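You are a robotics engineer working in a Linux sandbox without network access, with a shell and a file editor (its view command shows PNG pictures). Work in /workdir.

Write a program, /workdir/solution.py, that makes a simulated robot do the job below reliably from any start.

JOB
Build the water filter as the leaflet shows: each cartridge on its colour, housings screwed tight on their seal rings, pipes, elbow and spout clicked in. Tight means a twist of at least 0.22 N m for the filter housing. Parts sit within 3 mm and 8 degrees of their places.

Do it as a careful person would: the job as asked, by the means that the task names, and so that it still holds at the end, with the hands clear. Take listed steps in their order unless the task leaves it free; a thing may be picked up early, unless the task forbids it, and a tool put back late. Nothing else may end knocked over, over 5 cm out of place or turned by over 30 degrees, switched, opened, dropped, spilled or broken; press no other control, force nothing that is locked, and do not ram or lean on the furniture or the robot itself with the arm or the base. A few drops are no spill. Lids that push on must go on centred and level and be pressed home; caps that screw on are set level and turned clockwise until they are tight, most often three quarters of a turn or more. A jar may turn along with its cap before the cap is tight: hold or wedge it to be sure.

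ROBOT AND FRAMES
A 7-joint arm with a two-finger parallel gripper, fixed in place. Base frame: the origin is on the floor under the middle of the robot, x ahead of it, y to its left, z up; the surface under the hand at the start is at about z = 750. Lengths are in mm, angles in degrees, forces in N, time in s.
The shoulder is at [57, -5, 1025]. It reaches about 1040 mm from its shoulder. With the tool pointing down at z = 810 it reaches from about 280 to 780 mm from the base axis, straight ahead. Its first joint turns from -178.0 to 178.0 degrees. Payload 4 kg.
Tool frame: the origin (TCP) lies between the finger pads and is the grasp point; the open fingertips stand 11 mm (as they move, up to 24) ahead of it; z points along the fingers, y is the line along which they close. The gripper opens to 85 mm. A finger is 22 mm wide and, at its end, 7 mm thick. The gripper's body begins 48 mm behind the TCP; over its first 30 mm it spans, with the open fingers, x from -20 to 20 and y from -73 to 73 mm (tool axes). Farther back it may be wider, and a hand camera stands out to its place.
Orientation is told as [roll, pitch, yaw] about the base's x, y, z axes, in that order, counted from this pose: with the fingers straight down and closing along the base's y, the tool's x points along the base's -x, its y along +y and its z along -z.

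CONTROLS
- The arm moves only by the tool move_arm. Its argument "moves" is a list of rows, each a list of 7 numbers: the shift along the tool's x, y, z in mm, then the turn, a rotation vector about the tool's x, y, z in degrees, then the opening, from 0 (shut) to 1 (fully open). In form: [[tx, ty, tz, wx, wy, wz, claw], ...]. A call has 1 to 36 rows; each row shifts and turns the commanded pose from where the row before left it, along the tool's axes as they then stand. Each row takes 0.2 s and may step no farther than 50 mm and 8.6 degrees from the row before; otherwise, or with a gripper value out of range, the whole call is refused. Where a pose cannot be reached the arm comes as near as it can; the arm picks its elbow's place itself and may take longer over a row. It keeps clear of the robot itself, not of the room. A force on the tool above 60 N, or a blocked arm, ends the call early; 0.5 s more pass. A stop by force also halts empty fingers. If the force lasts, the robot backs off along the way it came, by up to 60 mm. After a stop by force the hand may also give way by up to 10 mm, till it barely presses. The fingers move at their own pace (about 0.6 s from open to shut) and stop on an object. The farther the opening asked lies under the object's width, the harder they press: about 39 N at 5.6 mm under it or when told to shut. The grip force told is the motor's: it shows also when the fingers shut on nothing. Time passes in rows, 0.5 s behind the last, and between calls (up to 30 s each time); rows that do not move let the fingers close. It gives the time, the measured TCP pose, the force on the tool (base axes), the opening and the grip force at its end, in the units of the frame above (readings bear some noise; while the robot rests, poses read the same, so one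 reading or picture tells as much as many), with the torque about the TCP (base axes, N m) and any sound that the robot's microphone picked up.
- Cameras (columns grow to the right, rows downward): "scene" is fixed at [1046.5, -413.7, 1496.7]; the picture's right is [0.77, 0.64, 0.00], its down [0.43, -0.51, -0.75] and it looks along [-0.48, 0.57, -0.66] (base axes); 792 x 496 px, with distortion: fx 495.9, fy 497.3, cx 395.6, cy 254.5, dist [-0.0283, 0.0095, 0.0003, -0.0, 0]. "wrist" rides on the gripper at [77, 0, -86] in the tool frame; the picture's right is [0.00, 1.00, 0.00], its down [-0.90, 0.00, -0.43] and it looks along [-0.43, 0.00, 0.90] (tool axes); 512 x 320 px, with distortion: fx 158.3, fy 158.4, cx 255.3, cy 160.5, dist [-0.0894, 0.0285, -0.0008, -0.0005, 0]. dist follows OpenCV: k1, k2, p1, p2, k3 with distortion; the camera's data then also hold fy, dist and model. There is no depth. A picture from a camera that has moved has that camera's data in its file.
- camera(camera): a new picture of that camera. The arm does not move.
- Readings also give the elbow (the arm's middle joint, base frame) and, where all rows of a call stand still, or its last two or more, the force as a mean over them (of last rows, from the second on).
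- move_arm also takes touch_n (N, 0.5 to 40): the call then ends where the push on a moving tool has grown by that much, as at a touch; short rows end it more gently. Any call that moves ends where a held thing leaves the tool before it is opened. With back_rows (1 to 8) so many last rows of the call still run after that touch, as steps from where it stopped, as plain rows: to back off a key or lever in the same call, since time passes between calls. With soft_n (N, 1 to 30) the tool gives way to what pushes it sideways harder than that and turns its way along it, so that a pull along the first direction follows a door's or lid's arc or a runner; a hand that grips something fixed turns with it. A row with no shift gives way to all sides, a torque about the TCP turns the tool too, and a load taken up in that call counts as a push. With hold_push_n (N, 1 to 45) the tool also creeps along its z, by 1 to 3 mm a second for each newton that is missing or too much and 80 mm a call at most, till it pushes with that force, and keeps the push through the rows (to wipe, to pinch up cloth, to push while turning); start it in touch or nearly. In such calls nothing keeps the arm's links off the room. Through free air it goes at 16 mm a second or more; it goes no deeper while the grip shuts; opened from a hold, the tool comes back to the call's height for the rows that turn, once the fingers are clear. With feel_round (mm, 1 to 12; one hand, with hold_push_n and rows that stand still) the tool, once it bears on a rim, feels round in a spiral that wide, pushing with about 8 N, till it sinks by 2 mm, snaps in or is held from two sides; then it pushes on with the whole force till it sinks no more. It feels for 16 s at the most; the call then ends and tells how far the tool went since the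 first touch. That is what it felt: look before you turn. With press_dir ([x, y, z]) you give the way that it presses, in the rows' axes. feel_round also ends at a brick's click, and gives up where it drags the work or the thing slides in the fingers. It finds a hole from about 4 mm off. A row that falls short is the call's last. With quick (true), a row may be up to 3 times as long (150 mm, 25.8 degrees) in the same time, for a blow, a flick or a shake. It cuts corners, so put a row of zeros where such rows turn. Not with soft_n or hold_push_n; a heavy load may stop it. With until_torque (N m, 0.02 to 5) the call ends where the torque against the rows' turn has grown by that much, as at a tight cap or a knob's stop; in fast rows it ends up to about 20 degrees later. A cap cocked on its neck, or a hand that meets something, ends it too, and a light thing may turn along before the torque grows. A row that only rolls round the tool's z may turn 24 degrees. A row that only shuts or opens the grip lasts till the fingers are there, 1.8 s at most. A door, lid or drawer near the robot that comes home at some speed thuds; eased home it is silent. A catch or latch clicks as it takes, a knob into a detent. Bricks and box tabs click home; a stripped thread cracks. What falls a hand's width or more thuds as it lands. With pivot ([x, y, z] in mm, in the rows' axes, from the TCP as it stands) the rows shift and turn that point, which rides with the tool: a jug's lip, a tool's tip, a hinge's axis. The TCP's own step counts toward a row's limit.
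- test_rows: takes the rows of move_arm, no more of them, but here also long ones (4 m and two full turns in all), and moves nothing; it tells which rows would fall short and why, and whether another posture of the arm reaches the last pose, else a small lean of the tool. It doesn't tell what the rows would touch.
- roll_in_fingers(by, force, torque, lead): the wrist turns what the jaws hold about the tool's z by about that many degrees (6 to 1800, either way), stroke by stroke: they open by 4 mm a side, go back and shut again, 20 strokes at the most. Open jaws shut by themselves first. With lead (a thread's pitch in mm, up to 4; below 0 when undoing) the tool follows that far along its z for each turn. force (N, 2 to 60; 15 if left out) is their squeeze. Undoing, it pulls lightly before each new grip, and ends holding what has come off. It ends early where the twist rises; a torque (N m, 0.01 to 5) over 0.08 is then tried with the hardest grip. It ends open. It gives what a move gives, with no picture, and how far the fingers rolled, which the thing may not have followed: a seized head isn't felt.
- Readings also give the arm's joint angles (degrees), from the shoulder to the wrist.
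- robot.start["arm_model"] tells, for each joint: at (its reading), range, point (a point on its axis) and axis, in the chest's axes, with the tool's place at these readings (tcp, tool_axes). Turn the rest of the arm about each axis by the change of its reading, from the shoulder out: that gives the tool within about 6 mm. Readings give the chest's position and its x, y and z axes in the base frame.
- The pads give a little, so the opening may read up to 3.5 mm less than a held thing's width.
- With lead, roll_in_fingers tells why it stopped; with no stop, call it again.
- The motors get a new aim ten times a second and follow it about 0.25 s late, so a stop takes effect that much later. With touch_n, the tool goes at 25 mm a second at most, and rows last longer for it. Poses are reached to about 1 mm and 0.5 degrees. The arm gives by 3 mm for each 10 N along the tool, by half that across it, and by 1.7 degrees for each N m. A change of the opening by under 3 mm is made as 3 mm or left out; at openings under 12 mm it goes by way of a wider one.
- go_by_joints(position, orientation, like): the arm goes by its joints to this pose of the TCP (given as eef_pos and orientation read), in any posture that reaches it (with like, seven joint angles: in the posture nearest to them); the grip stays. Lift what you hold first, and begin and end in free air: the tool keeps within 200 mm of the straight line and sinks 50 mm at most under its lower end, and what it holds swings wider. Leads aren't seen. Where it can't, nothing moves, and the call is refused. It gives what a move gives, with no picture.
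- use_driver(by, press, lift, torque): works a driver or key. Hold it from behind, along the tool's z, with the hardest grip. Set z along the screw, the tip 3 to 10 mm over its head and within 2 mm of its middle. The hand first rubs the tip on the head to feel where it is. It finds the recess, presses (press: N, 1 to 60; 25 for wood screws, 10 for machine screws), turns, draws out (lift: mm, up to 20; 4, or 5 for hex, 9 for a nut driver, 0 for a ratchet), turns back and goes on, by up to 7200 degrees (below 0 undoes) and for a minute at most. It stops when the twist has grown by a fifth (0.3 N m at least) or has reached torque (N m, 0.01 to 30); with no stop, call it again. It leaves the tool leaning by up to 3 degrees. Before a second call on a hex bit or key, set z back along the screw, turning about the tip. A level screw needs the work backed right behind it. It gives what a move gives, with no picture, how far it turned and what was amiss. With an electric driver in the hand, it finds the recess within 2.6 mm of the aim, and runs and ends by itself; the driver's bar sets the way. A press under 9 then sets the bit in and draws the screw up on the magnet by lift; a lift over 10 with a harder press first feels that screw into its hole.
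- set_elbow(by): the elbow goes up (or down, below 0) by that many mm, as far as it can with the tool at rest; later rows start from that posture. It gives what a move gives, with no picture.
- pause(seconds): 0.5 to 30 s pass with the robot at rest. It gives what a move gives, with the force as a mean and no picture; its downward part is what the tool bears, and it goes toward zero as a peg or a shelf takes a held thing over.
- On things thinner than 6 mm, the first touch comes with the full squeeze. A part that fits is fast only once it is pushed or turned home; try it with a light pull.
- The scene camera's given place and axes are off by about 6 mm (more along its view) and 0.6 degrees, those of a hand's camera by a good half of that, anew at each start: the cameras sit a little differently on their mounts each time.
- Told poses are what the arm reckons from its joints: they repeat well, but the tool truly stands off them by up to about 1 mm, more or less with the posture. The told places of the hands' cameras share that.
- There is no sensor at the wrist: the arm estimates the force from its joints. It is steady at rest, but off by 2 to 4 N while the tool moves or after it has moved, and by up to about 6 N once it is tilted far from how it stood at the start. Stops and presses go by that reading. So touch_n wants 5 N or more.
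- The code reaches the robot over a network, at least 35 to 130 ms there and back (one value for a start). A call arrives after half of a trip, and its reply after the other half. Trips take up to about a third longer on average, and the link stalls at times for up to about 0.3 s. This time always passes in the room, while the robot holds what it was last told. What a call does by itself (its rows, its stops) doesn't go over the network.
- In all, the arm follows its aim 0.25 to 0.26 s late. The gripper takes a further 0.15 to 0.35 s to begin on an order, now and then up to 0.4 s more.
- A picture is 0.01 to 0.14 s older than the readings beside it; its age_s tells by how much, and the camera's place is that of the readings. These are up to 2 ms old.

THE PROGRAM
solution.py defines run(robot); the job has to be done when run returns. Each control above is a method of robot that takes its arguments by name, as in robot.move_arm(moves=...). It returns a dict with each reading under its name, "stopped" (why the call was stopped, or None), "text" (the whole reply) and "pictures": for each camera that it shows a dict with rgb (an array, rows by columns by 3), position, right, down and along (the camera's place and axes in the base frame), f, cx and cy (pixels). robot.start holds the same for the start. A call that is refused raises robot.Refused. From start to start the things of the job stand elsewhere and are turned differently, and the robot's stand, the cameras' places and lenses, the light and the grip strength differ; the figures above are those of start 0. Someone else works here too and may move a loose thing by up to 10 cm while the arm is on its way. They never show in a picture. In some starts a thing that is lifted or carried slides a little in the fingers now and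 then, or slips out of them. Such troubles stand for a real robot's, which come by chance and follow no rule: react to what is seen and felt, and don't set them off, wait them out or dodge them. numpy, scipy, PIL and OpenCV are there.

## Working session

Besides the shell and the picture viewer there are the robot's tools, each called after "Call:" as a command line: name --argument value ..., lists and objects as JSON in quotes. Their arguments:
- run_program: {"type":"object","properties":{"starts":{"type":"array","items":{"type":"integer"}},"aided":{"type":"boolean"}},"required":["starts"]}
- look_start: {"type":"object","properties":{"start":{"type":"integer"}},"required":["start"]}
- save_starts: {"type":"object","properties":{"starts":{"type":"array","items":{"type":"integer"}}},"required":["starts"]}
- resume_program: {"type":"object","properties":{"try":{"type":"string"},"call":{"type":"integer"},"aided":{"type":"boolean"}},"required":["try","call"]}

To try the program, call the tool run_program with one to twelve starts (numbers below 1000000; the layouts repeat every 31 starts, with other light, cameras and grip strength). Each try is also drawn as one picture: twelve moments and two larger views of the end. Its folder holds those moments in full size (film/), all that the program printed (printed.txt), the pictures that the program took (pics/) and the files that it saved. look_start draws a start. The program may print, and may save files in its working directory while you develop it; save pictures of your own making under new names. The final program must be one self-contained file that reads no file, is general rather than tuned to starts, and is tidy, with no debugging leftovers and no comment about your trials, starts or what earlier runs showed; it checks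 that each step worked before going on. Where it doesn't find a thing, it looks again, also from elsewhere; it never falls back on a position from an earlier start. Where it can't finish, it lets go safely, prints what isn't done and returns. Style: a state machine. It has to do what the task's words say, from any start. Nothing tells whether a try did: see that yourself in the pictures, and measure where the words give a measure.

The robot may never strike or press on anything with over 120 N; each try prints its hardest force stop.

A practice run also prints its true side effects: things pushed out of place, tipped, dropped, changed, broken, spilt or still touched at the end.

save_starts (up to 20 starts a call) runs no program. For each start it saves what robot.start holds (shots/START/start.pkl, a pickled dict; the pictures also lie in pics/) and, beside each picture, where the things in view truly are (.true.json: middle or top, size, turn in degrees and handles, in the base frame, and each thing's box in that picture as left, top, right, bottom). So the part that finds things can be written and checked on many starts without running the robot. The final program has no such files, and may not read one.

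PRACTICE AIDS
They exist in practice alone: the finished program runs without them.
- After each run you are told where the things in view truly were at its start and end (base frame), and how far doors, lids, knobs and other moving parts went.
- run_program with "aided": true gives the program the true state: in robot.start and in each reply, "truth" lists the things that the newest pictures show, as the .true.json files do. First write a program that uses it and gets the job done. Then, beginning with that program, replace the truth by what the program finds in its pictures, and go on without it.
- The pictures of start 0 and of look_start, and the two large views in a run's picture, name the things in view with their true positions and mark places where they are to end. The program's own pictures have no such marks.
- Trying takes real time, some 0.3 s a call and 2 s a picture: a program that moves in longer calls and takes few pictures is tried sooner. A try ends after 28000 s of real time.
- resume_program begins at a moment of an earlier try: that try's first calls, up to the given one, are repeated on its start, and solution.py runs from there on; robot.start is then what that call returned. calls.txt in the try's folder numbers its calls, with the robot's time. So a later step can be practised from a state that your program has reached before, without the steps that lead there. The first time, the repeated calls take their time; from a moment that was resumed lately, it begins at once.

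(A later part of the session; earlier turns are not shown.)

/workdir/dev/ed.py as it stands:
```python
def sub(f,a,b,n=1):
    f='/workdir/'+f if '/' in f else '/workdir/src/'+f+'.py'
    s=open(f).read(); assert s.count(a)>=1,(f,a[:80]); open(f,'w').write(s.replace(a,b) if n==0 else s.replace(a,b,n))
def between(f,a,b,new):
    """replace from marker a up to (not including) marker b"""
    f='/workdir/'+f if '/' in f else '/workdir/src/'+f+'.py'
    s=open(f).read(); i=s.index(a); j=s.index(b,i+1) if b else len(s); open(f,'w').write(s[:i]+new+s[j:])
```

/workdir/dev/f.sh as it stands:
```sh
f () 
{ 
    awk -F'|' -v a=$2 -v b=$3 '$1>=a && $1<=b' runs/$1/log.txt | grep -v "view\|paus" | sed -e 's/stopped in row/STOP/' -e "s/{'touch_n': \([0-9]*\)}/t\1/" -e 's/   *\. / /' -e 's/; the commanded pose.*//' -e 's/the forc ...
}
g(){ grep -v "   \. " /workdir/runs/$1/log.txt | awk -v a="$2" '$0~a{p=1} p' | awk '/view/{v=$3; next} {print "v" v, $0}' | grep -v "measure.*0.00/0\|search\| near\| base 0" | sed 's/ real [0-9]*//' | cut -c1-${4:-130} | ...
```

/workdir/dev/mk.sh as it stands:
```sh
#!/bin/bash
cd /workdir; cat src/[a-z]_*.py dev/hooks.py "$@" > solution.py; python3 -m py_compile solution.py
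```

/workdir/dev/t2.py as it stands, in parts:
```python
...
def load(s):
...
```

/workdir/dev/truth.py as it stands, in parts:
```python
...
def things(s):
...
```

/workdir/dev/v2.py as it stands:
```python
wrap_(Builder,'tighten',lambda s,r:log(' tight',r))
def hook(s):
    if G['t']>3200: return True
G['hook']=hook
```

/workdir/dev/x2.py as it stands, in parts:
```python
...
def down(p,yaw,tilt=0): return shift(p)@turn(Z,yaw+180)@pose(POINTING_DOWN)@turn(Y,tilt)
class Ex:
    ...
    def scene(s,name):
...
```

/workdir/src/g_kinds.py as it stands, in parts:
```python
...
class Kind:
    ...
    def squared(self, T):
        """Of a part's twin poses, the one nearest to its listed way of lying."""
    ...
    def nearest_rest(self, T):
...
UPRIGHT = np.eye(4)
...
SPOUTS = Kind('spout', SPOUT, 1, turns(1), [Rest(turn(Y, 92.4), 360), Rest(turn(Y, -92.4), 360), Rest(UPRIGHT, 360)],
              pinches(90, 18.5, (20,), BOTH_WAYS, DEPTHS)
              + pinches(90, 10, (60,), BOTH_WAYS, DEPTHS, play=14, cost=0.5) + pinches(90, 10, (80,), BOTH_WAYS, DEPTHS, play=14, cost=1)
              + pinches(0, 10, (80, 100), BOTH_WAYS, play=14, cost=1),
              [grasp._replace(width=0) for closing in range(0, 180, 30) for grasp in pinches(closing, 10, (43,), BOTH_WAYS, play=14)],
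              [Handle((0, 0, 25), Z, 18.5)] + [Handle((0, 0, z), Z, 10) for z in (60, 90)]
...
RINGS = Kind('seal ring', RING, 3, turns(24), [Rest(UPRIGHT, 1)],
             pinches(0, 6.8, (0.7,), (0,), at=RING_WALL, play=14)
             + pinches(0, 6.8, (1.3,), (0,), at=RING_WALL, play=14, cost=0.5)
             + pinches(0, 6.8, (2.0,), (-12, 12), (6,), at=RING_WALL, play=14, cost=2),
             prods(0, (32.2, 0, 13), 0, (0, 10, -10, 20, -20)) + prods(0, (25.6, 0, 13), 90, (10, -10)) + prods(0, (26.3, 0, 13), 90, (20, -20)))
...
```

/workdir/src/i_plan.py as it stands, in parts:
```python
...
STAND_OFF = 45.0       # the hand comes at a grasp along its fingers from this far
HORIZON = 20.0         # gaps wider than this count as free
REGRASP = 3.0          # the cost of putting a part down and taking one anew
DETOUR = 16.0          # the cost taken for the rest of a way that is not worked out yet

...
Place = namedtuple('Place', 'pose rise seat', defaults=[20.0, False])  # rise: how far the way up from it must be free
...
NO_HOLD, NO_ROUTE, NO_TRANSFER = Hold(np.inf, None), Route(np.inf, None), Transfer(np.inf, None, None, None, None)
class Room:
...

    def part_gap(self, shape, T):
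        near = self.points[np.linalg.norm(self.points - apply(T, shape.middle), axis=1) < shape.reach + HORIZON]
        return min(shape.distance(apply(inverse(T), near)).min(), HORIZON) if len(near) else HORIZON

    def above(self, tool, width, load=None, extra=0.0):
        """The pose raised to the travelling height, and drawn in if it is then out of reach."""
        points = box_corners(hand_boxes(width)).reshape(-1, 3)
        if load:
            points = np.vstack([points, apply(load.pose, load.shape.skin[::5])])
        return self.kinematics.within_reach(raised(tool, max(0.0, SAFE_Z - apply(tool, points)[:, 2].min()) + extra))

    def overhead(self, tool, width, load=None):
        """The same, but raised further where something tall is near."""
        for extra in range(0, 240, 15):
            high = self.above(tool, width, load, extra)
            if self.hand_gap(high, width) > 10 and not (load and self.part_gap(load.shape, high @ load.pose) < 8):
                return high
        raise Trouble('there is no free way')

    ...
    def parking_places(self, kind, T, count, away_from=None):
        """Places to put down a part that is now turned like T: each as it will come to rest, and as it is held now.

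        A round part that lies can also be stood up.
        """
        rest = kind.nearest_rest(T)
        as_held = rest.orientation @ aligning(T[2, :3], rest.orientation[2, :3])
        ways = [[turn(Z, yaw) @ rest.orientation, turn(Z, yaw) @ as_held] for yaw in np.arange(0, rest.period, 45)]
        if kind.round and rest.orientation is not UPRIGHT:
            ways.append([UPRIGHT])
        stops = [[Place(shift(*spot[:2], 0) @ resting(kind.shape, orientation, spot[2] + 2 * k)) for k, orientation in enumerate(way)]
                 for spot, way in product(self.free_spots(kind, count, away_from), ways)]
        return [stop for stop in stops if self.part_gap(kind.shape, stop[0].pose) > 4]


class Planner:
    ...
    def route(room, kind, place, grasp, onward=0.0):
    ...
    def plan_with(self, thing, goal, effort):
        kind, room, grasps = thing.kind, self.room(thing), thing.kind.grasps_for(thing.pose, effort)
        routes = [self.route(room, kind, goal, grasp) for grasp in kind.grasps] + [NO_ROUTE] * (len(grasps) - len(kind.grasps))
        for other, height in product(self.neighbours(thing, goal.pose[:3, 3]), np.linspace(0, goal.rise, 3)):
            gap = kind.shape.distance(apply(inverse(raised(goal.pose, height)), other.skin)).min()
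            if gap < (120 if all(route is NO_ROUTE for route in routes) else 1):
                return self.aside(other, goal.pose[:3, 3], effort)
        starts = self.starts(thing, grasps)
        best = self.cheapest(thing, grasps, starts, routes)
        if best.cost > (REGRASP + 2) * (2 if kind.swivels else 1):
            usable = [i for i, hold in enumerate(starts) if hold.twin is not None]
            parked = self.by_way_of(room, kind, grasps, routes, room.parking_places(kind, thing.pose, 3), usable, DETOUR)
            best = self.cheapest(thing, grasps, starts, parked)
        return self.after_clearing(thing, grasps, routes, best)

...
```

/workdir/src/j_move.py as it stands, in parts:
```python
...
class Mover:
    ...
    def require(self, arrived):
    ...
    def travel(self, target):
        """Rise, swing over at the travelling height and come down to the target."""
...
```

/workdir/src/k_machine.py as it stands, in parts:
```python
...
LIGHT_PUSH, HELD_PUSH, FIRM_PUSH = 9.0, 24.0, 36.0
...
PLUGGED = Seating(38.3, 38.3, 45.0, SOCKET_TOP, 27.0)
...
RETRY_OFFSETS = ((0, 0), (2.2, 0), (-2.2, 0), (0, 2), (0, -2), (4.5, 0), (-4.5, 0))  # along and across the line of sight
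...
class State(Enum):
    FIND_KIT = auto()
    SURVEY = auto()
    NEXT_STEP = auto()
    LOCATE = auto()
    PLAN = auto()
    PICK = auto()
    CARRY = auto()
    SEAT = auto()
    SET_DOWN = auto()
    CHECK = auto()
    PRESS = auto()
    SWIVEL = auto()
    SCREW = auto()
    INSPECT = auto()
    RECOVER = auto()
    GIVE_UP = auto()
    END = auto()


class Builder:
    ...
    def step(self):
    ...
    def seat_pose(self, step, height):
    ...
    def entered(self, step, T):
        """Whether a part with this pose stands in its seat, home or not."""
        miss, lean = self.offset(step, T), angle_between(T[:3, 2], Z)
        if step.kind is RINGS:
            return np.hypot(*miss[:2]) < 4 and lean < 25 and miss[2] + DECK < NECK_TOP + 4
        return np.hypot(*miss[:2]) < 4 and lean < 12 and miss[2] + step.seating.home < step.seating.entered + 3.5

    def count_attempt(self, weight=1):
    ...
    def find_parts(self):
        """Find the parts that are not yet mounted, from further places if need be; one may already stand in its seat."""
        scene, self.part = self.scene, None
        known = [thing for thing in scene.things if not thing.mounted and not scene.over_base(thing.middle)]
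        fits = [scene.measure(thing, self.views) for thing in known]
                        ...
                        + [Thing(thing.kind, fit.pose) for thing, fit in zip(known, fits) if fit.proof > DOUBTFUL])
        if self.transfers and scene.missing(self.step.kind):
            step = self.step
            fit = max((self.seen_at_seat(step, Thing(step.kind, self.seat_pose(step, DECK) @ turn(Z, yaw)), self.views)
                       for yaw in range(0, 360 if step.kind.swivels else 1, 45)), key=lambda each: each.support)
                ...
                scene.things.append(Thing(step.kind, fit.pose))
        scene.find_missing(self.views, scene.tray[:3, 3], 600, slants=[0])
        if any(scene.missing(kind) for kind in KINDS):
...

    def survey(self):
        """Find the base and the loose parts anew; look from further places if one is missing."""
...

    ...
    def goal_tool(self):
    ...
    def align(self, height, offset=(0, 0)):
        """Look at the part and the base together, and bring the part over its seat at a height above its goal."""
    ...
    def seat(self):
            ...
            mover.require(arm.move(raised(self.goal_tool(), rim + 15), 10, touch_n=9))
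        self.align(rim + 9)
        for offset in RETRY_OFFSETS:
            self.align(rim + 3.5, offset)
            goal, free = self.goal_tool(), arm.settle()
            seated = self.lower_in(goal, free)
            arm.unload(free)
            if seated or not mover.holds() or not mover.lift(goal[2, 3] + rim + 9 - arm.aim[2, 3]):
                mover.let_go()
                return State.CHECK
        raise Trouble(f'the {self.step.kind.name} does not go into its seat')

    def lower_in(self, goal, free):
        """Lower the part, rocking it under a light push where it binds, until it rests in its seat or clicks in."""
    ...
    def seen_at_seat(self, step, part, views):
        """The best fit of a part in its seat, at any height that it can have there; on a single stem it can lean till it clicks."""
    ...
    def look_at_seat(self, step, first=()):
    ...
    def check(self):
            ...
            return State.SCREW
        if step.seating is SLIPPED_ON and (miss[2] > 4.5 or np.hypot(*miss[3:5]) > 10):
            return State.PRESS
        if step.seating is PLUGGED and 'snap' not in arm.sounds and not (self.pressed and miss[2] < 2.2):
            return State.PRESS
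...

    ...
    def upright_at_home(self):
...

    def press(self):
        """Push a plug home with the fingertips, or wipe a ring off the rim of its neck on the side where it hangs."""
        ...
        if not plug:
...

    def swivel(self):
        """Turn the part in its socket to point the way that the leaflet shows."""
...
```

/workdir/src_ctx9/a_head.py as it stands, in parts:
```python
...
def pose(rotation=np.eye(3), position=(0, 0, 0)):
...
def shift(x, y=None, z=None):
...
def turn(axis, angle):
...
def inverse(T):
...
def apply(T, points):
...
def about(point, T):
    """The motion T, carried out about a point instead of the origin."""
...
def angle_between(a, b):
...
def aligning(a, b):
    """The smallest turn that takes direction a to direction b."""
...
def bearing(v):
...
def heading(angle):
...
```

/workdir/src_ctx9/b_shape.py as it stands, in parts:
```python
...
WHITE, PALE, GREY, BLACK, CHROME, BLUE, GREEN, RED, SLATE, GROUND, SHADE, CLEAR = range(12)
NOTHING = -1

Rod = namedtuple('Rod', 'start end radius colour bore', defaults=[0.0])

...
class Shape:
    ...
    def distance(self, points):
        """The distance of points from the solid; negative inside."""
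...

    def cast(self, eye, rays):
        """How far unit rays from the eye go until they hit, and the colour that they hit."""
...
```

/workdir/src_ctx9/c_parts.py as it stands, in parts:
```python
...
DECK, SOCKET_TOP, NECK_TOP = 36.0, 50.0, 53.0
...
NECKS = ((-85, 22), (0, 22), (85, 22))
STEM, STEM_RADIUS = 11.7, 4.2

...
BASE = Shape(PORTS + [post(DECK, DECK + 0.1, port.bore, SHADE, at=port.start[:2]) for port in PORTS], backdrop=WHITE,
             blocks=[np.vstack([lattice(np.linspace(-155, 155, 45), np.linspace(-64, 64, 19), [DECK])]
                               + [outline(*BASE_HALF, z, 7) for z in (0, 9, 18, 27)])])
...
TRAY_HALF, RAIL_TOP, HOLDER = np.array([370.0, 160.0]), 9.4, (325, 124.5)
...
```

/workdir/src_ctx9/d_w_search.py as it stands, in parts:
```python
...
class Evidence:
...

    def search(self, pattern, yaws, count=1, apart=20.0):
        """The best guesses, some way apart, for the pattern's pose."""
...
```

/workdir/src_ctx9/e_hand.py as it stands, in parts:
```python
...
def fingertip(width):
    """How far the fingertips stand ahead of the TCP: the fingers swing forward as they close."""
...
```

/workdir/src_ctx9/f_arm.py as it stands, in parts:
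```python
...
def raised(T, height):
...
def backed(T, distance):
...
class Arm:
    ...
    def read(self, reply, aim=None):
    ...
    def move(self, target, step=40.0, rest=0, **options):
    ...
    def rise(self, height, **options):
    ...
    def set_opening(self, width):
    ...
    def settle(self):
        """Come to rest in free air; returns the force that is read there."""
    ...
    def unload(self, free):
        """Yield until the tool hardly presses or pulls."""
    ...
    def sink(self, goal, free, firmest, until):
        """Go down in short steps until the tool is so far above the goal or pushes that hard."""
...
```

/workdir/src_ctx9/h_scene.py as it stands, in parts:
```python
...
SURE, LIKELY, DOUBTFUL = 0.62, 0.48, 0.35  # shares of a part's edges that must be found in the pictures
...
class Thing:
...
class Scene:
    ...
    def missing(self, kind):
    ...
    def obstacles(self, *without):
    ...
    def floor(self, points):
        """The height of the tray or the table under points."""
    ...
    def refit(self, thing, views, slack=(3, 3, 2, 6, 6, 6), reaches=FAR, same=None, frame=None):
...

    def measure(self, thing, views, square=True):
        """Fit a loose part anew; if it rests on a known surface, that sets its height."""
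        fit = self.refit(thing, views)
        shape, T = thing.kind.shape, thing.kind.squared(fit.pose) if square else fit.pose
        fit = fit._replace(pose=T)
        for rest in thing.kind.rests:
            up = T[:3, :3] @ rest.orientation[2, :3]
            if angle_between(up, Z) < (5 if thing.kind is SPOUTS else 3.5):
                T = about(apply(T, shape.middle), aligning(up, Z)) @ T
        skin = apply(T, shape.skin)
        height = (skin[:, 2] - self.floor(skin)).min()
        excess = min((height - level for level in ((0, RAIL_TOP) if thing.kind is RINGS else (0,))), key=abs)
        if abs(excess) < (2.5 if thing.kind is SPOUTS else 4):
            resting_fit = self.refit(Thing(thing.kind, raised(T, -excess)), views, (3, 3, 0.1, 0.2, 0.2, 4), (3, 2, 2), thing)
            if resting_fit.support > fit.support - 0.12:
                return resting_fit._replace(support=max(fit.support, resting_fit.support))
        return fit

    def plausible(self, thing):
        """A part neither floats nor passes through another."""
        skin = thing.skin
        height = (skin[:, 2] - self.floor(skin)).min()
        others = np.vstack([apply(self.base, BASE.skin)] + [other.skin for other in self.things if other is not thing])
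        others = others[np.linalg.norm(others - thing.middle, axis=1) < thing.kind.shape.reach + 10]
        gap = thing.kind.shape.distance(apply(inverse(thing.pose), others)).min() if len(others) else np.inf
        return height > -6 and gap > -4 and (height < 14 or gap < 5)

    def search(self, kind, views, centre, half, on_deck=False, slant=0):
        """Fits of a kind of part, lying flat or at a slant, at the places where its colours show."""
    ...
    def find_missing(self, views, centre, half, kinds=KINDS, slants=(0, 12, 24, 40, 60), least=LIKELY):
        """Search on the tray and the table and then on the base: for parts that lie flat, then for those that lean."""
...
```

View /workdir/dev/z.png

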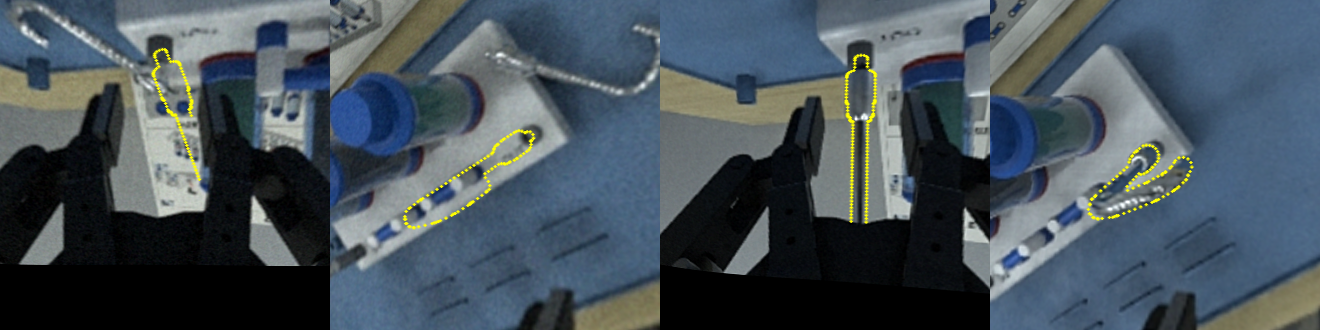

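```bash
cd /workdir; . dev/f.sh; for d in runs/01[4-9]_* runs/02[0-4]_*; do r=${d#runs/}; for n in $(grep -E " PRESS .*(pipe|elbow)" $d/log.txt | head -2 | cut -d'|' -f1); do echo -n "$r $(grep "^$n|.* PRESS" $d/log.txt | cut -d' ' -f4): "; f $r $((n+1)) $((n+24)) 120 | sed -n '1,/CHECK/p' | grep move | sed -E 's/.*p \[[-0-9.]+ [-0-9.]+ ([0-9.]+)\] F \[[-0-9.]+ [-0-9.]+ ([-0-9.]+)\] Mz [-0-9.]+ w [0-9.]+/\1\/\2/; s/STOP.*touch/T/' | tail -n +3 | head -14 | tr '\n' ' ' | tr -s ' '; echo; done; done | cut -c1-220 | head -20
```

```text
017_start109 pipe: 907.4/-0.1 862.3/0.3 862.3/0.8 857.7/6.6 855.2/7.5 853.7/9.0 snap 853.7/4.5 853.7/3.0 852.9/2.5 857.1/0.1 902.6/1.0 
017_start119 elbow: 907.9/0.5 863.4/1.1 863.4/1.0 857.9/7.2 857.2/11.6 852.9/10.2 snap 853.0/2.7 852.3/2.3 856.2/-0.6 901.6/-0.3 
022_start124 pipe: 909.8/-1.6 865.5/-0.2 865.6/-0.2 857.3/1.0 T 857.2/4.3 856.8/7.2 854.0/7.1 snap 854.0/2.9 854.0/0.6 853.2/0.8 857.3/-0.4 902.3/-1.9 
023_start140 pipe: 910.0/-0.3 865.3/0.2 865.4/0.2 858.0/6.5 855.6/7.2 853.9/8.1 snap 853.9/4.0 853.9/2.9 853.3/2.6 856.7/-1.2 901.4/-1.1 
023_start145 elbow: 908.9/0.1 865.0/0.7 865.2/0.5 857.5/2.7 T 857.5/6.6 857.5/10.1 857.4/14.4 853.4/14.0 snap 853.5/6.3 854.7/2.3 854.8/2.3 859.0/0.1 904.1/-1.0 
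024_start158 pipe: 910.2/0.5 865.1/-0.1 865.2/-0.1 858.0/5.2 857.9/10.6 857.2/13.9 852.9/11.7 snap 852.9/5.7 853.0/3.1 853.0/1.7 853.0/1.1 858.5/0.2 904.0/0.6 
024_start159 elbow: 911.7/0.3 866.4/0.6 866.9/0.5 858.1/1.1 T 858.1/5.2 857.8/9.1 857.0/13.2 853.1/10.9 snap 853.2/5.4 853.2/2.5 853.2/2.7 857.2/-0.3 901.6/0.9 
024_start167 pipe: 911.0/-1.7 865.9/-0.1 865.8/-0.2 857.5/-0.7 T 857.4/3.6 854.7/5.9 854.0/7.1 snap 854.0/3.4 854.0/2.1 853.4/1.7 857.9/-0.6 902.6/-0.5 
```

```bash
cd /workdir; python3 - <<'EOF'
exec(open('/workdir/dev/ed.py').read())
between('k_machine',"    def press(self):","    def swivel(self):",'''    def hover(self, push, tool):
        """Bring the fingers to where they begin to press; returns the force that is read there."""
        self.arm.set_opening(push.opening)
        self.mover.travel(backed(tool, STAND_OFF))
        self.mover.require(self.arm.move(tool, 12, touch_n=9))
        self.arm.set_opening(push.width)
        return self.arm.settle()

    def withdraw(self, push, free, height):
        self.arm.unload(free)
        self.arm.set_opening(push.opening)
        self.mover.require(self.arm.rise(height) and self.arm.move(backed(self.arm.tool, STAND_OFF), 15))

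    def press(self):
        """Meet a plug where it leans, and push it upright and home with the fingertips."""
        arm = self.arm
        self.count_attempt(3)
        push, goal = self.planner.push(self.part, self.upright_at_home(), self.part.kind.twins)
        lean = self.part.pose[:3, 2] * [1, 1, 0] * apply(push.pose, (0, 0, fingertip(push.width)))[2]
        free = self.hover(push, shift(lean) @ raised(goal, 12))
        arm.move(raised(goal, 12), 3, touch_n=9)
        arm.move(goal, 4, touch_n=7)
        arm.sink(goal, free, FIRM_PUSH, -6)
        self.pressed = arm.force[2] - free[2] > FIRM_PUSH and arm.tool[2, 3] - goal[2, 3] < 2.2
        self.withdraw(push, free, 5)
        return State.CHECK

    def wipe(self):
        """Wipe a ring off the rim of its neck, outward and down, on the side where it hangs."""
        arm, home = self.arm, self.upright_at_home()
        self.count_attempt(2)
        side = bearing(-self.part.pose[:3, 2])
        push, goal = self.planner.push(self.part, home, [turn(Z, side + more - bearing(home[:3, 0])) for more in (0, 12, -12)])
        above, on_rim, outside = (shift(height * Z - inward * heading(side)) @ goal for inward, height in ((4, 12), (4, 5.5), (0.4, 4.5)))
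        free = self.hover(push, above)
        arm.move(on_rim, 3, rest=1, touch_n=9)
        arm.move(outside, 1, rest=1)
        arm.sink(goal, free, LIGHT_PUSH, -1)
        self.withdraw(push, free, 15)
        return State.CHECK

''')
sub('k_machine',"    PRESS = auto()\n","    PRESS = auto()\n    WIPE = auto()\n")
sub('k_machine',"""np.hypot(*miss[3:5]) > 10):
            return State.PRESS
        if step.seating is PLUGGED and 'snap' not in arm.sounds and not (self.pressed and miss[2] < 2.2):""","""np.hypot(*miss[3:5]) > 10):
            return State.WIPE
        if step.seating is PLUGGED and 'snap' not in arm.sounds and not self.pressed:""")
sub('k_machine',"""        return np.hypot(*miss[:2]) < 4 and lean < 12 and miss[2] + step.seating.home < step.seating.entered + 3.5
""","""        low = step.kind.swivels or miss[2] + step.seating.home < step.seating.entered + 3.5  # a single stem cannot rest on the rim
        return np.hypot(*miss[:2]) < 4 and lean < 14 and low
""")
between('k_machine',"        if self.transfers and scene.missing(self.step.kind):","        scene.find_missing(self.views, scene.tray[:3, 3], 600, slants=[0])","""        if self.transfers and scene.missing(self.step.kind):
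            self.search_seat(self.step)
""")
sub('k_machine',"    def survey(self):",'''    def search_seat(self, step):
        views = self.look_at_seat(step)
        fit = max((self.seen_at_seat(step, Thing(step.kind, self.seat_pose(step, DECK) @ turn(Z, yaw)), views)
                   for yaw in range(0, 360 if step.kind.swivels else 1, 30)), key=lambda each: each.support)
        if fit.support > (0.42 if step.kind is SPOUTS else LIKELY):
            self.scene.things.append(Thing(step.kind, fit.pose))

    def survey(self):''')
# creep
sub('k_machine',"""        self.align(rim + 9)
        for offset in RETRY_OFFSETS:
            self.align(rim + 3.5, offset)
            goal, free = self.goal_tool(), arm.settle()
            seated = self.lower_in(goal, free)
""","""        self.align(rim + 9)
        crept = 0.0  # how far the rim has pushed the smooth spout up through the fingers
        for offset in RETRY_OFFSETS:
            self.align(rim + 3.5, offset)
            goal, free = raised(self.goal_tool(), -crept), arm.settle()
            seated = self.lower_in(goal, free)
            if self.step.kind is SPOUTS and arm.force[2] - free[2] > 4:
                crept += np.clip(rim - CHAMFER - (arm.tool[2, 3] - goal[2, 3]), 0, 2.5)
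""")
sub('k_machine',"not mover.lift(goal[2, 3] + rim + 9 - arm.aim[2, 3])","not mover.lift(self.goal_tool()[2, 3] + rim + 9 - arm.aim[2, 3])")
sub('c_parts',"STEM, STEM_RADIUS = 11.7, 4.2","STEM, STEM_RADIUS, CHAMFER = 11.7, 4.2, 2.3")
# prefer the collar
sub('i_plan',"DETOUR = 16.0 ","WOBBLE = 9.0           # the cost of plugging the spout in by its thin pipe, which turns in the fingers\nDETOUR = 16.0 ")
sub('i_plan',"""        routes = [self.route(room, kind, goal, grasp) for grasp in kind.grasps] + [NO_ROUTE] * (len(grasps) - len(kind.grasps))
""","""        routes = [self.route(room, kind, goal, grasp, WOBBLE * (kind is SPOUTS and grasp.width < 12)) for grasp in kind.grasps]
        routes += [NO_ROUTE] * (len(grasps) - len(routes))
""")
between('i_plan',"        A round part that lies can also be stood up.","        stops = [[Place(",'''        A round part that lies can also be stood up; one that stands on a single stem must be laid down.
        """
        rest = kind.nearest_rest(T)
        if kind.swivels and rest.orientation is UPRIGHT:
            ways = [[turn(Z, yaw) @ other.orientation] for other in kind.rests if other is not rest for yaw in range(0, 360, 45)]
        else:
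            as_held = rest.orientation @ aligning(T[2, :3], rest.orientation[2, :3])
            ways = [[turn(Z, yaw) @ rest.orientation, turn(Z, yaw) @ as_held] for yaw in np.arange(0, rest.period, 45)]
        if kind.round and rest.orientation is not UPRIGHT:
            ways.append([UPRIGHT])
''')
# resting tolerance
between('h_scene',"    def measure(self","    def search(self",'''    def measure(self, thing, views, square=True):
        """Fit a loose part anew; if it rests on a known surface, that sets its height."""
        fit = self.refit(thing, views)
        shape, T = thing.kind.shape, thing.kind.squared(fit.pose) if square else fit.pose
        fit = fit._replace(pose=T)
        slant, lift = (3.5, 4.0) if thing.kind is not SPOUTS else (5, 2.5) if shape.gap(T, self.obstacles(thing)) < 7 else (8, 6.0)
        for rest in thing.kind.rests:
            up = T[:3, :3] @ rest.orientation[2, :3]
            if angle_between(up, Z) < slant:
                T = about(apply(T, shape.middle), aligning(up, Z)) @ T
        skin = apply(T, shape.skin)
        height = (skin[:, 2] - self.floor(skin)).min()
        excess = min((height - level for level in ((0, RAIL_TOP) if thing.kind is RINGS else (0,))), key=abs)
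        if abs(excess) < lift:
            resting_fit = self.refit(Thing(thing.kind, raised(T, -excess)), views, (3, 3, 0.1, 0.2, 0.2, 4), (3, 2, 2), thing)
            if resting_fit.support > fit.support - 0.12:
                return resting_fit._replace(support=max(fit.support, resting_fit.support))
        return fit

    def plausible(self, thing):
        """A part neither floats nor passes through another."""
        skin = thing.skin
        height = (skin[:, 2] - self.floor(skin)).min()
        others = np.vstack([apply(self.base, BASE.skin)] + [other.skin for other in self.things if other is not thing])
        gap = thing.kind.shape.gap(thing.pose, others)
        return height > -6 and gap > -4 and (height < 14 or gap < 5)

''')
sub('b_shape',"    def cast(self, eye, rays):",'''    def gap(self, T, points):
        """The distance from the solid with the pose T to the nearest of the points, up to HORIZON."""
        near = points[np.linalg.norm(points - apply(T, self.middle), axis=1) < self.reach + HORIZON]
        return self.distance(apply(inverse(T), near)).min(initial=HORIZON)

    def cast(self, eye, rays):''')
sub('b_shape',"NOTHING = -1\n","NOTHING = -1\nHORIZON = 20.0  # gaps wider than this count as free\n")
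sub('i_plan',"HORIZON = 20.0         # gaps wider than this count as free\n","")
between('i_plan',"    def part_gap(self","    def above(","")
sub('i_plan',"self.part_gap(load.shape, high @ load.pose)","load.shape.gap(high @ load.pose, self.points)")
sub('i_plan',"self.part_gap(kind.shape, stop[0].pose)","kind.shape.gap(stop[0].pose, self.points)")
EOF
grep -n "part_gap" src/*.py dev/*.py; cat dev/vf.py; (timeout 500 python3 dev/t2.py 5 24 1 & timeout 500 python3 dev/t2.py 16 14 22; wait) 2>&1 | tail -8
```

```text
dev/t8.py:16:        if room.part_gap(kind.shape,th.pose)>0 and (th.skin[:,2]-sc.floor(th.skin)).min()>0 and apply(inverse(sc.tray),p)[1]>-190 and apply(inverse(sc.leaflet),p)[1]<-10: break
# focused tests, chosen by START//3100: 1 spout only, 2 cartridge drops, 3 housing drops, 4 plug drops, 5 rings only, 6 ring drops
MODE=START//3100; RNG=np.random.default_rng(START)
_fk=Builder.find_kit
def fk(s):
    r=_fk(s)
    keep={1:[12],2:[6,7,8],3:[9,10],4:[0,1,2,12],5:[3,4,5],6:[3,4,5]}.get(MODE)
    if keep:
        if MODE==1:
            ph=[apply(s.seat_pose(st,st.seating.home),st.kind.shape.skin) for st in s.steps[:3]+s.steps[9:12]]; fx=Scene.fixtures
            s.scene.fixtures=lambda:fx(s.scene)+ph
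        s.steps=[s.steps[k] for k in keep]; G['n_steps']=len(keep)
    return r
Builder.find_kit=fk
if MODE: G['hook']=lambda s:not s.steps or G['t']>1500
_tr=Mover.travel
def tr(s,target):
    b=G['B']; key=len(b.done)
    if MODE in(2,3,4,6) and s.load and G['state']=='carry' and key not in G.setdefault('dropped',set()):
        G['dropped'].add(key); share=RNG.choice([0,0.3,0.6,1.0]); room=s.room(); log('DROP',share)
        if share==1: _tr(s,target)
        else:
            s.arm.move(room.overhead(s.arm.tool,s.arm.width,s.load),25)
            if share: _tr(s,room.overhead(shift(share*(target-s.arm.tool)[:3,3]*[1,1,0])@s.arm.tool,s.arm.width,s.load))
        s.arm.set_opening(s.arm.width+12); s.arm.move(raised(s.arm.tool,25)); s.arm.set_opening(0); s.require(True)
    return _tr(s,target)
Mover.travel=tr
L5 pip-park(9.0 w56 0>0) pip(4.0 w56 59>30) elb-park(9.6 w37 15>10) elb(4.4 w36 59>30) spo(10.4 w10 18>14 t9)  t55
L16 pip(6.0 w15 15>15) elb-park(13.4 w15 6>6) elb(7.9 w36 44>44) t0:sw-89(w15 l0) spo-park(15.9 w18 18>18 t15) spo(7.3 w18 47>44) t4:sw75(w10 l0)  t59
L24 elb-park(13.8 w15 19>19) elb(7.9 w36 44>44) t0:sw-89(w15 l0) spo-park(20.0 w11 48>48) spo(7.3 w18 47>44) t4:sw75(w10 l0)  t49
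L14 pip-park(8.4 w37 15>6) pip(3.6 w56 45>44) elb(9.2 w36 51>44) t2:sw149(w36 l14) spo-park(14.2 w10 27>27 t14) spo(7.4 w18 32>59) t4:sw89(w10 l0)  t67
L22 elb-park(13.2 w36 7>0) elb(7.8 w36 45>44) t0:sw-89(w15 l0) sea(2.8 w6 0>0) spo-park(18.7 w10 38>38) spo(7.2 w18 32>59) t4:sw89(w10 l0)  t49
L1 elb-park(10.8 w15 9>9) elb(5.0 w36 59>30) spo-park(22.3 w10 40>40 t26) spo(7.8 w18 32>60) t9:sw-135(w10 l15) t3:sw-111(w14 l19)  t77
```

```bash
cd /workdir; sed -i 's/room.part_gap(kind.shape,th.pose)/kind.shape.gap(th.pose,room.points)/' dev/t8.py; dev/mk.sh dev/v2.py dev/vf.py
```

```text
(no output)
```

Call:
run_program --starts '[3110,3102,3104,3101,3147,3103,3122,3136]'

```text
start 3110: the program ran to its end; ended at 588 s after 337 calls; force stops 0; side effects: none; picture: runs/025_start3110/film.png
truly, at the start (base frame, mm): filter base middle [568.0, 228.0, 781.0], turned -45.0 degrees; seal ring middle [396.0, 191.0, 766.0], turned -45.0 degrees; sediment cartridge middle [346.0, 286.0, 805.0], turned 59.0 degrees; seal ring middle [463.0, 124.0, 766.0], turned -45.0 degrees; carbon cartridge middle [251.0, 390.0, 805.0], turned -156.0 degrees; seal ring middle [530.0, 57.0, 766.0], turned -45.0 degrees; mineral cartridge middle [187.0, 334.0, 805.0], turned -92.0 degrees; filter housing middle [742.0, 117.0, 818.0], turned -143.0 degrees; filter housing middle [732.0, -18.0, 818.0], turned 57.0 degrees; filter housing middle [576.0, -16.0, 818.0], turned 62.0 degrees; link pipe middle [399.0, 433.0, 773.0], turned -82.0 degrees; link pipe middle [385.0, 525.0, 773.0], turned -51.0 degrees; inlet elbow middle [303.0, 238.0, 763.0], turned 74.0 degrees; filter spout middle [849.0, 104.0, 765.0], turned -152.0 degrees
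truly, at the end (base frame, mm): filter base middle [568.0, 228.0, 781.0], turned -45.0 degrees; seal ring middle [396.0, 191.0, 766.0], turned -45.0 degrees; sediment cartridge middle [346.0, 286.0, 805.0], turned 59.0 degrees; seal ring middle [463.0, 124.0, 766.0], turned -45.0 degrees; carbon cartridge middle [251.0, 390.0, 805.0], turned -156.0 degrees; seal ring middle [530.0, 57.0, 766.0], turned -45.0 degrees; mineral cartridge middle [187.0, 334.0, 805.0], turned -92.0 degrees; filter housing middle [742.0, 117.0, 818.0], turned -143.0 degrees; filter housing middle [732.0, -18.0, 818.0], turned 57.0 degrees; filter housing middle [576.0, -16.0, 818.0], turned 62.0 degrees; link pipe middle [399.0, 433.0, 773.0], turned -82.0 degrees; link pipe middle [385.0, 525.0, 773.0], turned -51.0 degrees; inlet elbow middle [303.0, 238.0, 763.0], turned 74.0 degrees; filter spout middle [849.0, 104.0, 765.0], turned -152.0 degrees
done 0 t=587 real=774 0:FIND_KIT: a move ended early: out of reach | 0:FIND_KIT: the base is not found | 0:FIND_KIT: a move ended early: out of reach | 0:FIND_KIT: a move ended early: out of reach | 0:FIND_KIT: a move ended early: out of reach | 0:FIND_KIT: a move ended early: out of reach | 0:FIND_KIT: a move ended early: out of reach | 0:FIND_KIT: a move ended early: out of reach | 0:FIND_KIT: a move ended early: out of reach | 0:Not done: everything

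start 3102: the program ran to its end; ended at 301 s after 162 calls; force stops 0; side effects: none; picture: runs/025_start3102/film.png
truly, at the start (base frame, mm): filter base middle [513.0, 273.0, 781.0], turned -45.0 degrees; seal ring middle [341.0, 237.0, 766.0], turned -45.0 degrees; sediment cartridge middle [258.0, 282.0, 805.0], turned -65.0 degrees; seal ring middle [407.0, 169.0, 766.0], turned -45.0 degrees; carbon cartridge middle [323.0, 409.0, 805.0], turned 129.0 degrees; seal ring middle [474.0, 102.0, 766.0], turned -45.0 degrees; mineral cartridge middle [194.0, 353.0, 805.0], turned 13.0 degrees; filter housing middle [660.0, 130.0, 818.0], turned -46.0 degrees; filter housing middle [670.0, -38.0, 818.0], turned -153.0 degrees; filter housing middle [609.0, 79.0, 818.0], turned -40.0 degrees; link pipe middle [427.0, 484.0, 773.0], turned -50.0 degrees; link pipe middle [306.0, 477.0, 773.0], turned 35.0 degrees; inlet elbow middle [271.0, 515.0, 763.0], turned -160.0 degrees; filter spout middle [741.0, 132.0, 769.0], turned 12.0 degrees; filter kit tray middle [470.0, 231.0, 770.0], turned -45.0 degrees
truly, at the end (base frame, mm): filter base middle [513.0, 273.0, 781.0], turned -45.0 degrees; seal ring middle [341.0, 237.0, 766.0], turned -45.0 degrees; sediment cartridge middle [258.0, 282.0, 805.0], turned -65.0 degrees; seal ring middle [407.0, 169.0, 766.0], turned -45.0 degrees; carbon cartridge middle [323.0, 409.0, 805.0], turned 129.0 degrees; seal ring middle [474.0, 102.0, 766.0], turned -45.0 degrees; mineral cartridge middle [194.0, 353.0, 805.0], turned 13.0 degrees; filter housing middle [659.0, 130.0, 818.0], turned -46.0 degrees; filter housing middle [670.0, -38.0, 818.0], turned -153.0 degrees; filter housing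 middle [609.0, 79.0, 818.0], turned -40.0 degrees; link pipe middle [427.0, 484.0, 773.0], turned -50.0 degrees; link pipe middle [306.0, 477.0, 773.0], turned 35.0 degrees; inlet elbow middle [271.0, 515.0, 763.0], turned -160.0 degrees; filter spout middle [558.0, 134.0, 865.0], turned -47.0 degrees; filter kit tray middle [470.0, 231.0, 770.0], turned -45.0 degrees; filter leaflet middle [730.0, 430.0, 883.0], turned -37.0 degrees
done 1 t=301 real=820

start 3104: the program ran to its end; ended at 599 s after 324 calls; force stops 0; side effects: none; picture: runs/025_start3104/film.png
truly, at the start (base frame, mm): filter base middle [603.0, 264.0, 781.0], turned -45.0 degrees; seal ring middle [431.0, 226.0, 766.0], turned -45.0 degrees; sediment cartridge middle [387.0, 348.0, 805.0], turned -169.0 degrees; seal ring middle [499.0, 159.0, 766.0], turned -45.0 degrees; carbon cartridge middle [371.0, 477.0, 805.0], turned 10.0 degrees; seal ring middle [566.0, 92.0, 766.0], turned -45.0 degrees; mineral cartridge middle [276.0, 400.0, 805.0], turned -54.0 degrees; filter housing middle [796.0, 148.0, 818.0], turned -160.0 degrees; filter housing middle [814.0, 16.0, 818.0], turned -24.0 degrees; filter housing middle [697.0, -60.0, 818.0], turned 33.0 degrees; link pipe middle [502.0, 516.0, 771.0], turned 12.0 degrees; link pipe middle [269.0, 267.0, 768.0], turned 130.0 degrees; inlet elbow middle [318.0, 298.0, 763.0], turned 167.0 degrees; filter spout middle [595.0, -13.0, 766.0], turned -52.0 degrees
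truly, at the end (base frame, mm): filter base middle [603.0, 264.0, 781.0], turned -45.0 degrees; seal ring middle [431.0, 226.0, 766.0], turned -45.0 degrees; sediment cartridge middle [387.0, 348.0, 805.0], turned -169.0 degrees; seal ring middle [499.0, 159.0, 766.0], turned -45.0 degrees; carbon cartridge middle [371.0, 477.0, 805.0], turned 10.0 degrees; seal ring middle [566.0, 92.0, 766.0], turned -45.0 degrees; mineral cartridge middle [276.0, 400.0, 805.0], turned -54.0 degrees; filter housing middle [186.0, 554.0, 813.0], turned -91.0 degrees; filter housing middle [814.0, 16.0, 818.0], turned -24.0 degrees; filter housing middle [697.0, -60.0, 818.0], turned 33.0 degrees; link pipe middle [502.0, 516.0, 771.0], turned 12.0 degrees; link pipe middle [269.0, 267.0, 768.0], turned 130.0 degrees; inlet elbow middle [318.0, 298.0, 763.0], turned 167.0 degrees; filter spout middle [651.0, 125.0, 865.0], turned -43.0 degrees; filter kit tray middle [561.0, 221.0, 770.0], turned -45.0 degrees; filter leaflet middle [808.0, 391.0, 883.0], turned -49.0 degrees
done 1 t=598 real=1135 0:CHECK: the spout is not in its seat

start 3101: the program ran to its end; ended at 1012 s after 522 calls; force stops 0; side effects: none; picture: runs/025_start3101/film.png
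truly, at the start (base frame, mm): filter base middle [658.0, 359.0, 781.0], turned 133.0 degrees; seal ring middle [423.0, 366.0, 766.0], turned -47.0 degrees; sediment cartridge middle [443.0, 665.0, 805.0], turned 174.0 degrees; seal ring middle [488.0, 297.0, 766.0], turned -47.0 degrees; carbon cartridge middle [360.0, 470.0, 805.0], turned 25.0 degrees; seal ring middle [553.0, 228.0, 766.0], turned -47.0 degrees; mineral cartridge middle [239.0, 522.0, 805.0], turned 74.0 degrees; filter housing middle [902.0, 332.0, 813.0], turned -168.0 degrees; filter housing middle [781.0, 154.0, 818.0], turned -27.0 degrees; filter housing middle [667.0, 122.0, 818.0], turned 179.0 degrees; link pipe middle [502.0, 521.0, 773.0], turned -40.0 degrees; link pipe middle [330.0, 663.0, 771.0], turned 3.0 degrees; inlet elbow middle [350.0, 400.0, 763.0], turned 125.0 degrees; filter spout middle [855.0, 238.0, 763.0], turned 5.0 degrees
truly, at the end (base frame, mm): filter base middle [658.0, 359.0, 781.0], turned 133.0 degrees; seal ring middle [423.0, 366.0, 766.0], turned -47.0 degrees; sediment cartridge middle [443.0, 665.0, 805.0], turned 174.0 degrees; seal ring middle [488.0, 297.0, 766.0], turned -47.0 degrees; carbon cartridge middle [360.0, 470.0, 805.0], turned 25.0 degrees; seal ring middle [553.0, 228.0, 766.0], turned -47.0 degrees; mineral cartridge middle [239.0, 522.0, 805.0], turned 74.0 degrees; filter housing middle [903.0, 332.0, 813.0], turned -168.0 degrees; filter housing middle [202.0, 689.0, 813.0], turned 41.0 degrees; filter housing middle [339.0, 569.0, 818.0], turned -133.0 degrees; link pipe middle [502.0, 521.0, 773.0], turned -40.0 degrees; link pipe middle [330.0, 663.0, 771.0], turned 3.0 degrees; inlet elbow middle [350.0, 400.0, 763.0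], turned 125.0 degrees; filter spout middle [842.0, 242.0, 768.0], turned 122.0 degrees; filter kit tray middle [552.0, 357.0, 770.0], turned -47.0 degrees
done 0 t=1012 real=1596 0:PICK: the fingers closed to 0 mm, not on the spout | 0:PICK: a move ended early: stopped in row 3: the force on the tool changed by as much as wa | 0:PLAN: the spout cannot be taken | 0:PICK: the fingers closed to 0 mm, not on the spout | 0:PLAN: the spout cannot be taken | 0:PLAN: the spout cannot be taken | 0:PICK: a move ended early: stopped in row 3: the force on the tool changed by as much as wa | 0:PICK: the fingers closed to 0 mm, not on the spout | 0:PLAN: the spout has been tried too often | 0:Not done: spout

start 3147: the program ran to its end; ended at 286 s after 151 calls; force stops 0; side effects: none; picture: runs/025_start3147/film.png
truly, at the start (base frame, mm): filter base middle [639.0, 299.0, 781.0], turned -45.0 degrees; seal ring middle [467.0, 262.0, 766.0], turned -45.0 degrees; sediment cartridge middle [445.0, 344.0, 805.0], turned 47.0 degrees; seal ring middle [534.0, 194.0, 766.0], turned -45.0 degrees; carbon cartridge middle [406.0, 485.0, 805.0], turned 131.0 degrees; seal ring middle [601.0, 127.0, 766.0], turned -45.0 degrees; mineral cartridge middle [359.0, 323.0, 805.0], turned 130.0 degrees; filter housing middle [796.0, 132.0, 818.0], turned 165.0 degrees; filter housing middle [735.0, -54.0, 818.0], turned 30.0 degrees; filter housing middle [709.0, 66.0, 818.0], turned -112.0 degrees; link pipe middle [571.0, 588.0, 768.0], turned 3.0 degrees; link pipe middle [264.0, 350.0, 771.0], turned 41.0 degrees; inlet elbow middle [364.0, 569.0, 765.0], turned 93.0 degrees; filter spout middle [899.0, 76.0, 763.0], turned -102.0 degrees
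truly, at the end (base frame, mm): filter base middle [638.0, 299.0, 781.0], turned -45.0 degrees; seal ring middle [467.0, 262.0, 766.0], turned -45.0 degrees; sediment cartridge middle [445.0, 344.0, 805.0], turned 47.0 degrees; seal ring middle [534.0, 194.0, 766.0], turned -45.0 degrees; carbon cartridge middle [406.0, 485.0, 805.0], turned 131.0 degrees; seal ring middle [601.0, 127.0, 766.0], turned -45.0 degrees; mineral cartridge middle [358.0, 323.0, 805.0], turned 130.0 degrees; filter housing middle [796.0, 132.0, 818.0], turned 165.0 degrees; filter housing middle [735.0, -54.0, 818.0], turned 30.0 degrees; filter housing middle [708.0, 66.0, 818.0], turned -112.0 degrees; link pipe middle [571.0, 588.0, 768.0], turned 3.0 degrees; link pipe middle [264.0, 350.0, 771.0], turned 41.0 degrees; inlet elbow middle [364.0, 569.0, 765.0], turned 93.0 degrees; filter spout middle [686.0, 161.0, 865.0], turned -47.0 degrees; filter kit tray middle [596.0, 257.0, 770.0], turned -45.0 degrees; filter leaflet middle [820.0, 450.0, 883.0], turned -45.0 degrees
done 1 t=286 real=609

start 3103: the program ran to its end; ended at 935 s after 508 calls; force stops 0; side effects: none; picture: runs/025_start3103/film.png
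truly, at the start (base frame, mm): filter base middle [643.0, 210.0, 781.0], turned -44.0 degrees; seal ring middle [472.0, 170.0, 766.0], turned -44.0 degrees; sediment cartridge middle [434.0, 416.0, 805.0], turned -81.0 degrees; seal ring middle [540.0, 104.0, 766.0], turned -44.0 degrees; carbon cartridge middle [432.0, 303.0, 805.0], turned -31.0 degrees; seal ring middle [608.0, 38.0, 766.0], turned -44.0 degrees; mineral cartridge middle [341.0, 324.0, 805.0], turned 66.0 degrees; filter housing middle [810.0, 84.0, 818.0], turned -102.0 degrees; filter housing middle [834.0, -45.0, 818.0], turned -44.0 degrees; filter housing middle [755.0, -75.0, 818.0], turned 115.0 degrees; link pipe middle [588.0, 534.0, 768.0], turned -174.0 degrees; link pipe middle [443.0, 559.0, 764.0], turned 133.0 degrees; inlet elbow middle [396.0, 164.0, 765.0], turned 119.0 degrees; filter spout middle [856.0, 13.0, 763.0], turned -13.0 degrees; filter kit tray middle [601.0, 167.0, 770.0], turned -44.0 degrees
truly, at the end (base frame, mm): filter base middle [643.0, 210.0, 781.0], turned -44.0 degrees; seal ring middle [472.0, 170.0, 766.0], turned -44.0 degrees; sediment cartridge middle [434.0, 416.0, 805.0], turned -81.0 degrees; seal ring middle [540.0, 104.0, 766.0], turned -44.0 degrees; carbon cartridge middle [432.0, 303.0, 805.0], turned -31.0 degrees; seal ring middle [608.0, 38.0, 766.0], turned -44.0 degrees; mineral cartridge middle [341.0, 324.0, 805.0], turned 66.0 degrees; filter housing middle [810.0, 84.0, 818.0], turned -102.0 degrees; filter housing middle [220.0, 493.0, 813.0], turned 31.0 degrees; filter housing middle [755.0, -75.0, 818.0], turned 115.0 degrees; link pipe middle [588.0, 534.0, 768.0], turned -174.0 degrees; link pipe middle [443.0, 560.0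, 764.0], turned 133.0 degrees; inlet elbow middle [396.0, 164.0, 765.0], turned 119.0 degrees; filter spout middle [783.0, 198.0, 781.0], turned -126.0 degrees; filter kit tray middle [601.0, 167.0, 770.0], turned -44.0 degrees; filter leaflet middle [865.0, 315.0, 883.0], turned -46.0 degrees
done 0 t=934 real=1296 0:CHECK: the spout is not in its seat | 0:PLAN: the spout cannot be taken | 0:PLAN: the spout cannot be taken | 0:PLAN: the spout cannot be taken | 0:PLAN: the spout cannot be taken | 0:PLAN: the spout cannot be taken | 0:PLAN: the spout cannot be taken | 0:PLAN: the spout cannot be taken | 0:PLAN: the spout cannot be taken | 0:Not done: spout

start 3122: the program ran to its end; ended at 335 s after 184 calls; force stops 0; side effects: none; picture: runs/025_start3122/film.png
truly, at the start (base frame, mm): filter base middle [639.0, 370.0, 781.0], turned -45.0 degrees; seal ring middle [467.0, 332.0, 766.0], turned -45.0 degrees; sediment cartridge middle [438.0, 581.0, 805.0], turned -86.0 degrees; seal ring middle [534.0, 265.0, 766.0], turned -45.0 degrees; carbon cartridge middle [407.0, 512.0, 805.0], turned -176.0 degrees; seal ring middle [601.0, 198.0, 766.0], turned -45.0 degrees; mineral cartridge middle [267.0, 480.0, 805.0], turned 169.0 degrees; filter housing middle [839.0, 202.0, 818.0], turned -163.0 degrees; filter housing middle [700.0, 51.0, 818.0], turned -9.0 degrees; filter housing middle [747.0, 151.0, 818.0], turned -118.0 degrees; link pipe middle [547.0, 551.0, 773.0], turned 70.0 degrees; link pipe middle [456.0, 463.0, 773.0], turned 89.0 degrees; inlet elbow middle [296.0, 376.0, 758.0], turned -57.0 degrees; filter spout middle [924.0, 241.0, 767.0], turned -141.0 degrees
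truly, at the end (base frame, mm): filter base middle [638.0, 370.0, 781.0], turned -45.0 degrees; seal ring middle [467.0, 332.0, 766.0], turned -45.0 degrees; sediment cartridge middle [438.0, 581.0, 805.0], turned -86.0 degrees; seal ring middle [534.0, 265.0, 766.0], turned -45.0 degrees; carbon cartridge middle [407.0, 512.0, 805.0], turned -176.0 degrees; seal ring middle [601.0, 198.0, 766.0], turned -45.0 degrees; mineral cartridge middle [267.0, 480.0, 805.0], turned 169.0 degrees; filter housing middle [235.0, 677.0, 813.0], turned -107.0 degrees; filter housing middle [700.0, 51.0, 818.0], turned -9.0 degrees; filter housing middle [747.0, 151.0, 818.0], turned -118.0 degrees; link pipe middle [547.0, 551.0, 773.0], turned 70.0 degrees; link pipe middle [456.0, 463.0, 773.0], turned 89.0 degrees; inlet elbow middle [296.0, 376.0, 758.0], turned -57.0 degrees; filter spout middle [686.0, 231.0, 865.0], turned -45.0 degrees; filter kit tray middle [596.0, 327.0, 770.0], turned -45.0 degrees
done 1 t=334 real=722

start 3136: the program ran to its end; ended at 224 s after 140 calls; force stops 0; side effects: none; picture: runs/025_start3136/film.png
truly, at the start (base frame, mm): filter base middle [482.0, 334.0, 781.0], turned -45.0 degrees; seal ring middle [310.0, 297.0, 766.0], turned -45.0 degrees; sediment cartridge middle [260.0, 400.0, 805.0], turned -43.0 degrees; seal ring middle [377.0, 230.0, 766.0], turned -45.0 degrees; carbon cartridge middle [212.0, 554.0, 805.0], turned 153.0 degrees; seal ring middle [444.0, 163.0, 766.0], turned -45.0 degrees; mineral cartridge middle [169.0, 456.0, 805.0], turned -131.0 degrees; filter housing middle [712.0, 192.0, 818.0], turned 130.0 degrees; filter housing middle [587.0, 45.0, 818.0], turned 159.0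 degrees; filter housing middle [509.0, 99.0, 818.0], turned 128.0 degrees; link pipe middle [362.0, 532.0, 775.0], turned -45.0 degrees; link pipe middle [186.0, 272.0, 758.0], turned 112.0 degrees; inlet elbow middle [304.0, 632.0, 765.0], turned -41.0 degrees; filter spout middle [740.0, 133.0, 828.0], turned -45.0 degrees; filter kit tray middle [439.0, 292.0, 770.0], turned -45.0 degrees
truly, at the end (base frame, mm): filter base middle [482.0, 334.0, 781.0], turned -45.0 degrees; seal ring middle [310.0, 297.0, 766.0], turned -45.0 degrees; sediment cartridge middle [260.0, 400.0, 805.0], turned -43.0 degrees; seal ring middle [377.0, 230.0, 766.0], turned -45.0 degrees; carbon cartridge middle [212.0, 554.0, 805.0], turned 153.0 degrees; seal ring middle [444.0, 163.0, 766.0], turned -45.0 degrees; mineral cartridge middle [169.0, 456.0, 805.0], turned -131.0 degrees; filter housing middle [712.0, 192.0, 818.0], turned 130.0 degrees; filter housing middle [587.0, 45.0, 818.0], turned 159.0 degrees; filter housing middle [509.0, 99.0, 818.0], turned 128.0 degrees; link pipe middle [362.0, 532.0, 775.0], turned -45.0 degrees; link pipe middle [186.0, 272.0, 758.0], turned 112.0 degrees; inlet elbow middle [304.0, 632.0, 765.0], turned -42.0 degrees; filter spout middle [529.0, 197.0, 865.0], turned -48.0 degrees; filter kit tray middle [439.0, 292.0, 770.0], turned -45.0 degrees
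done 1 t=224 real=672
```

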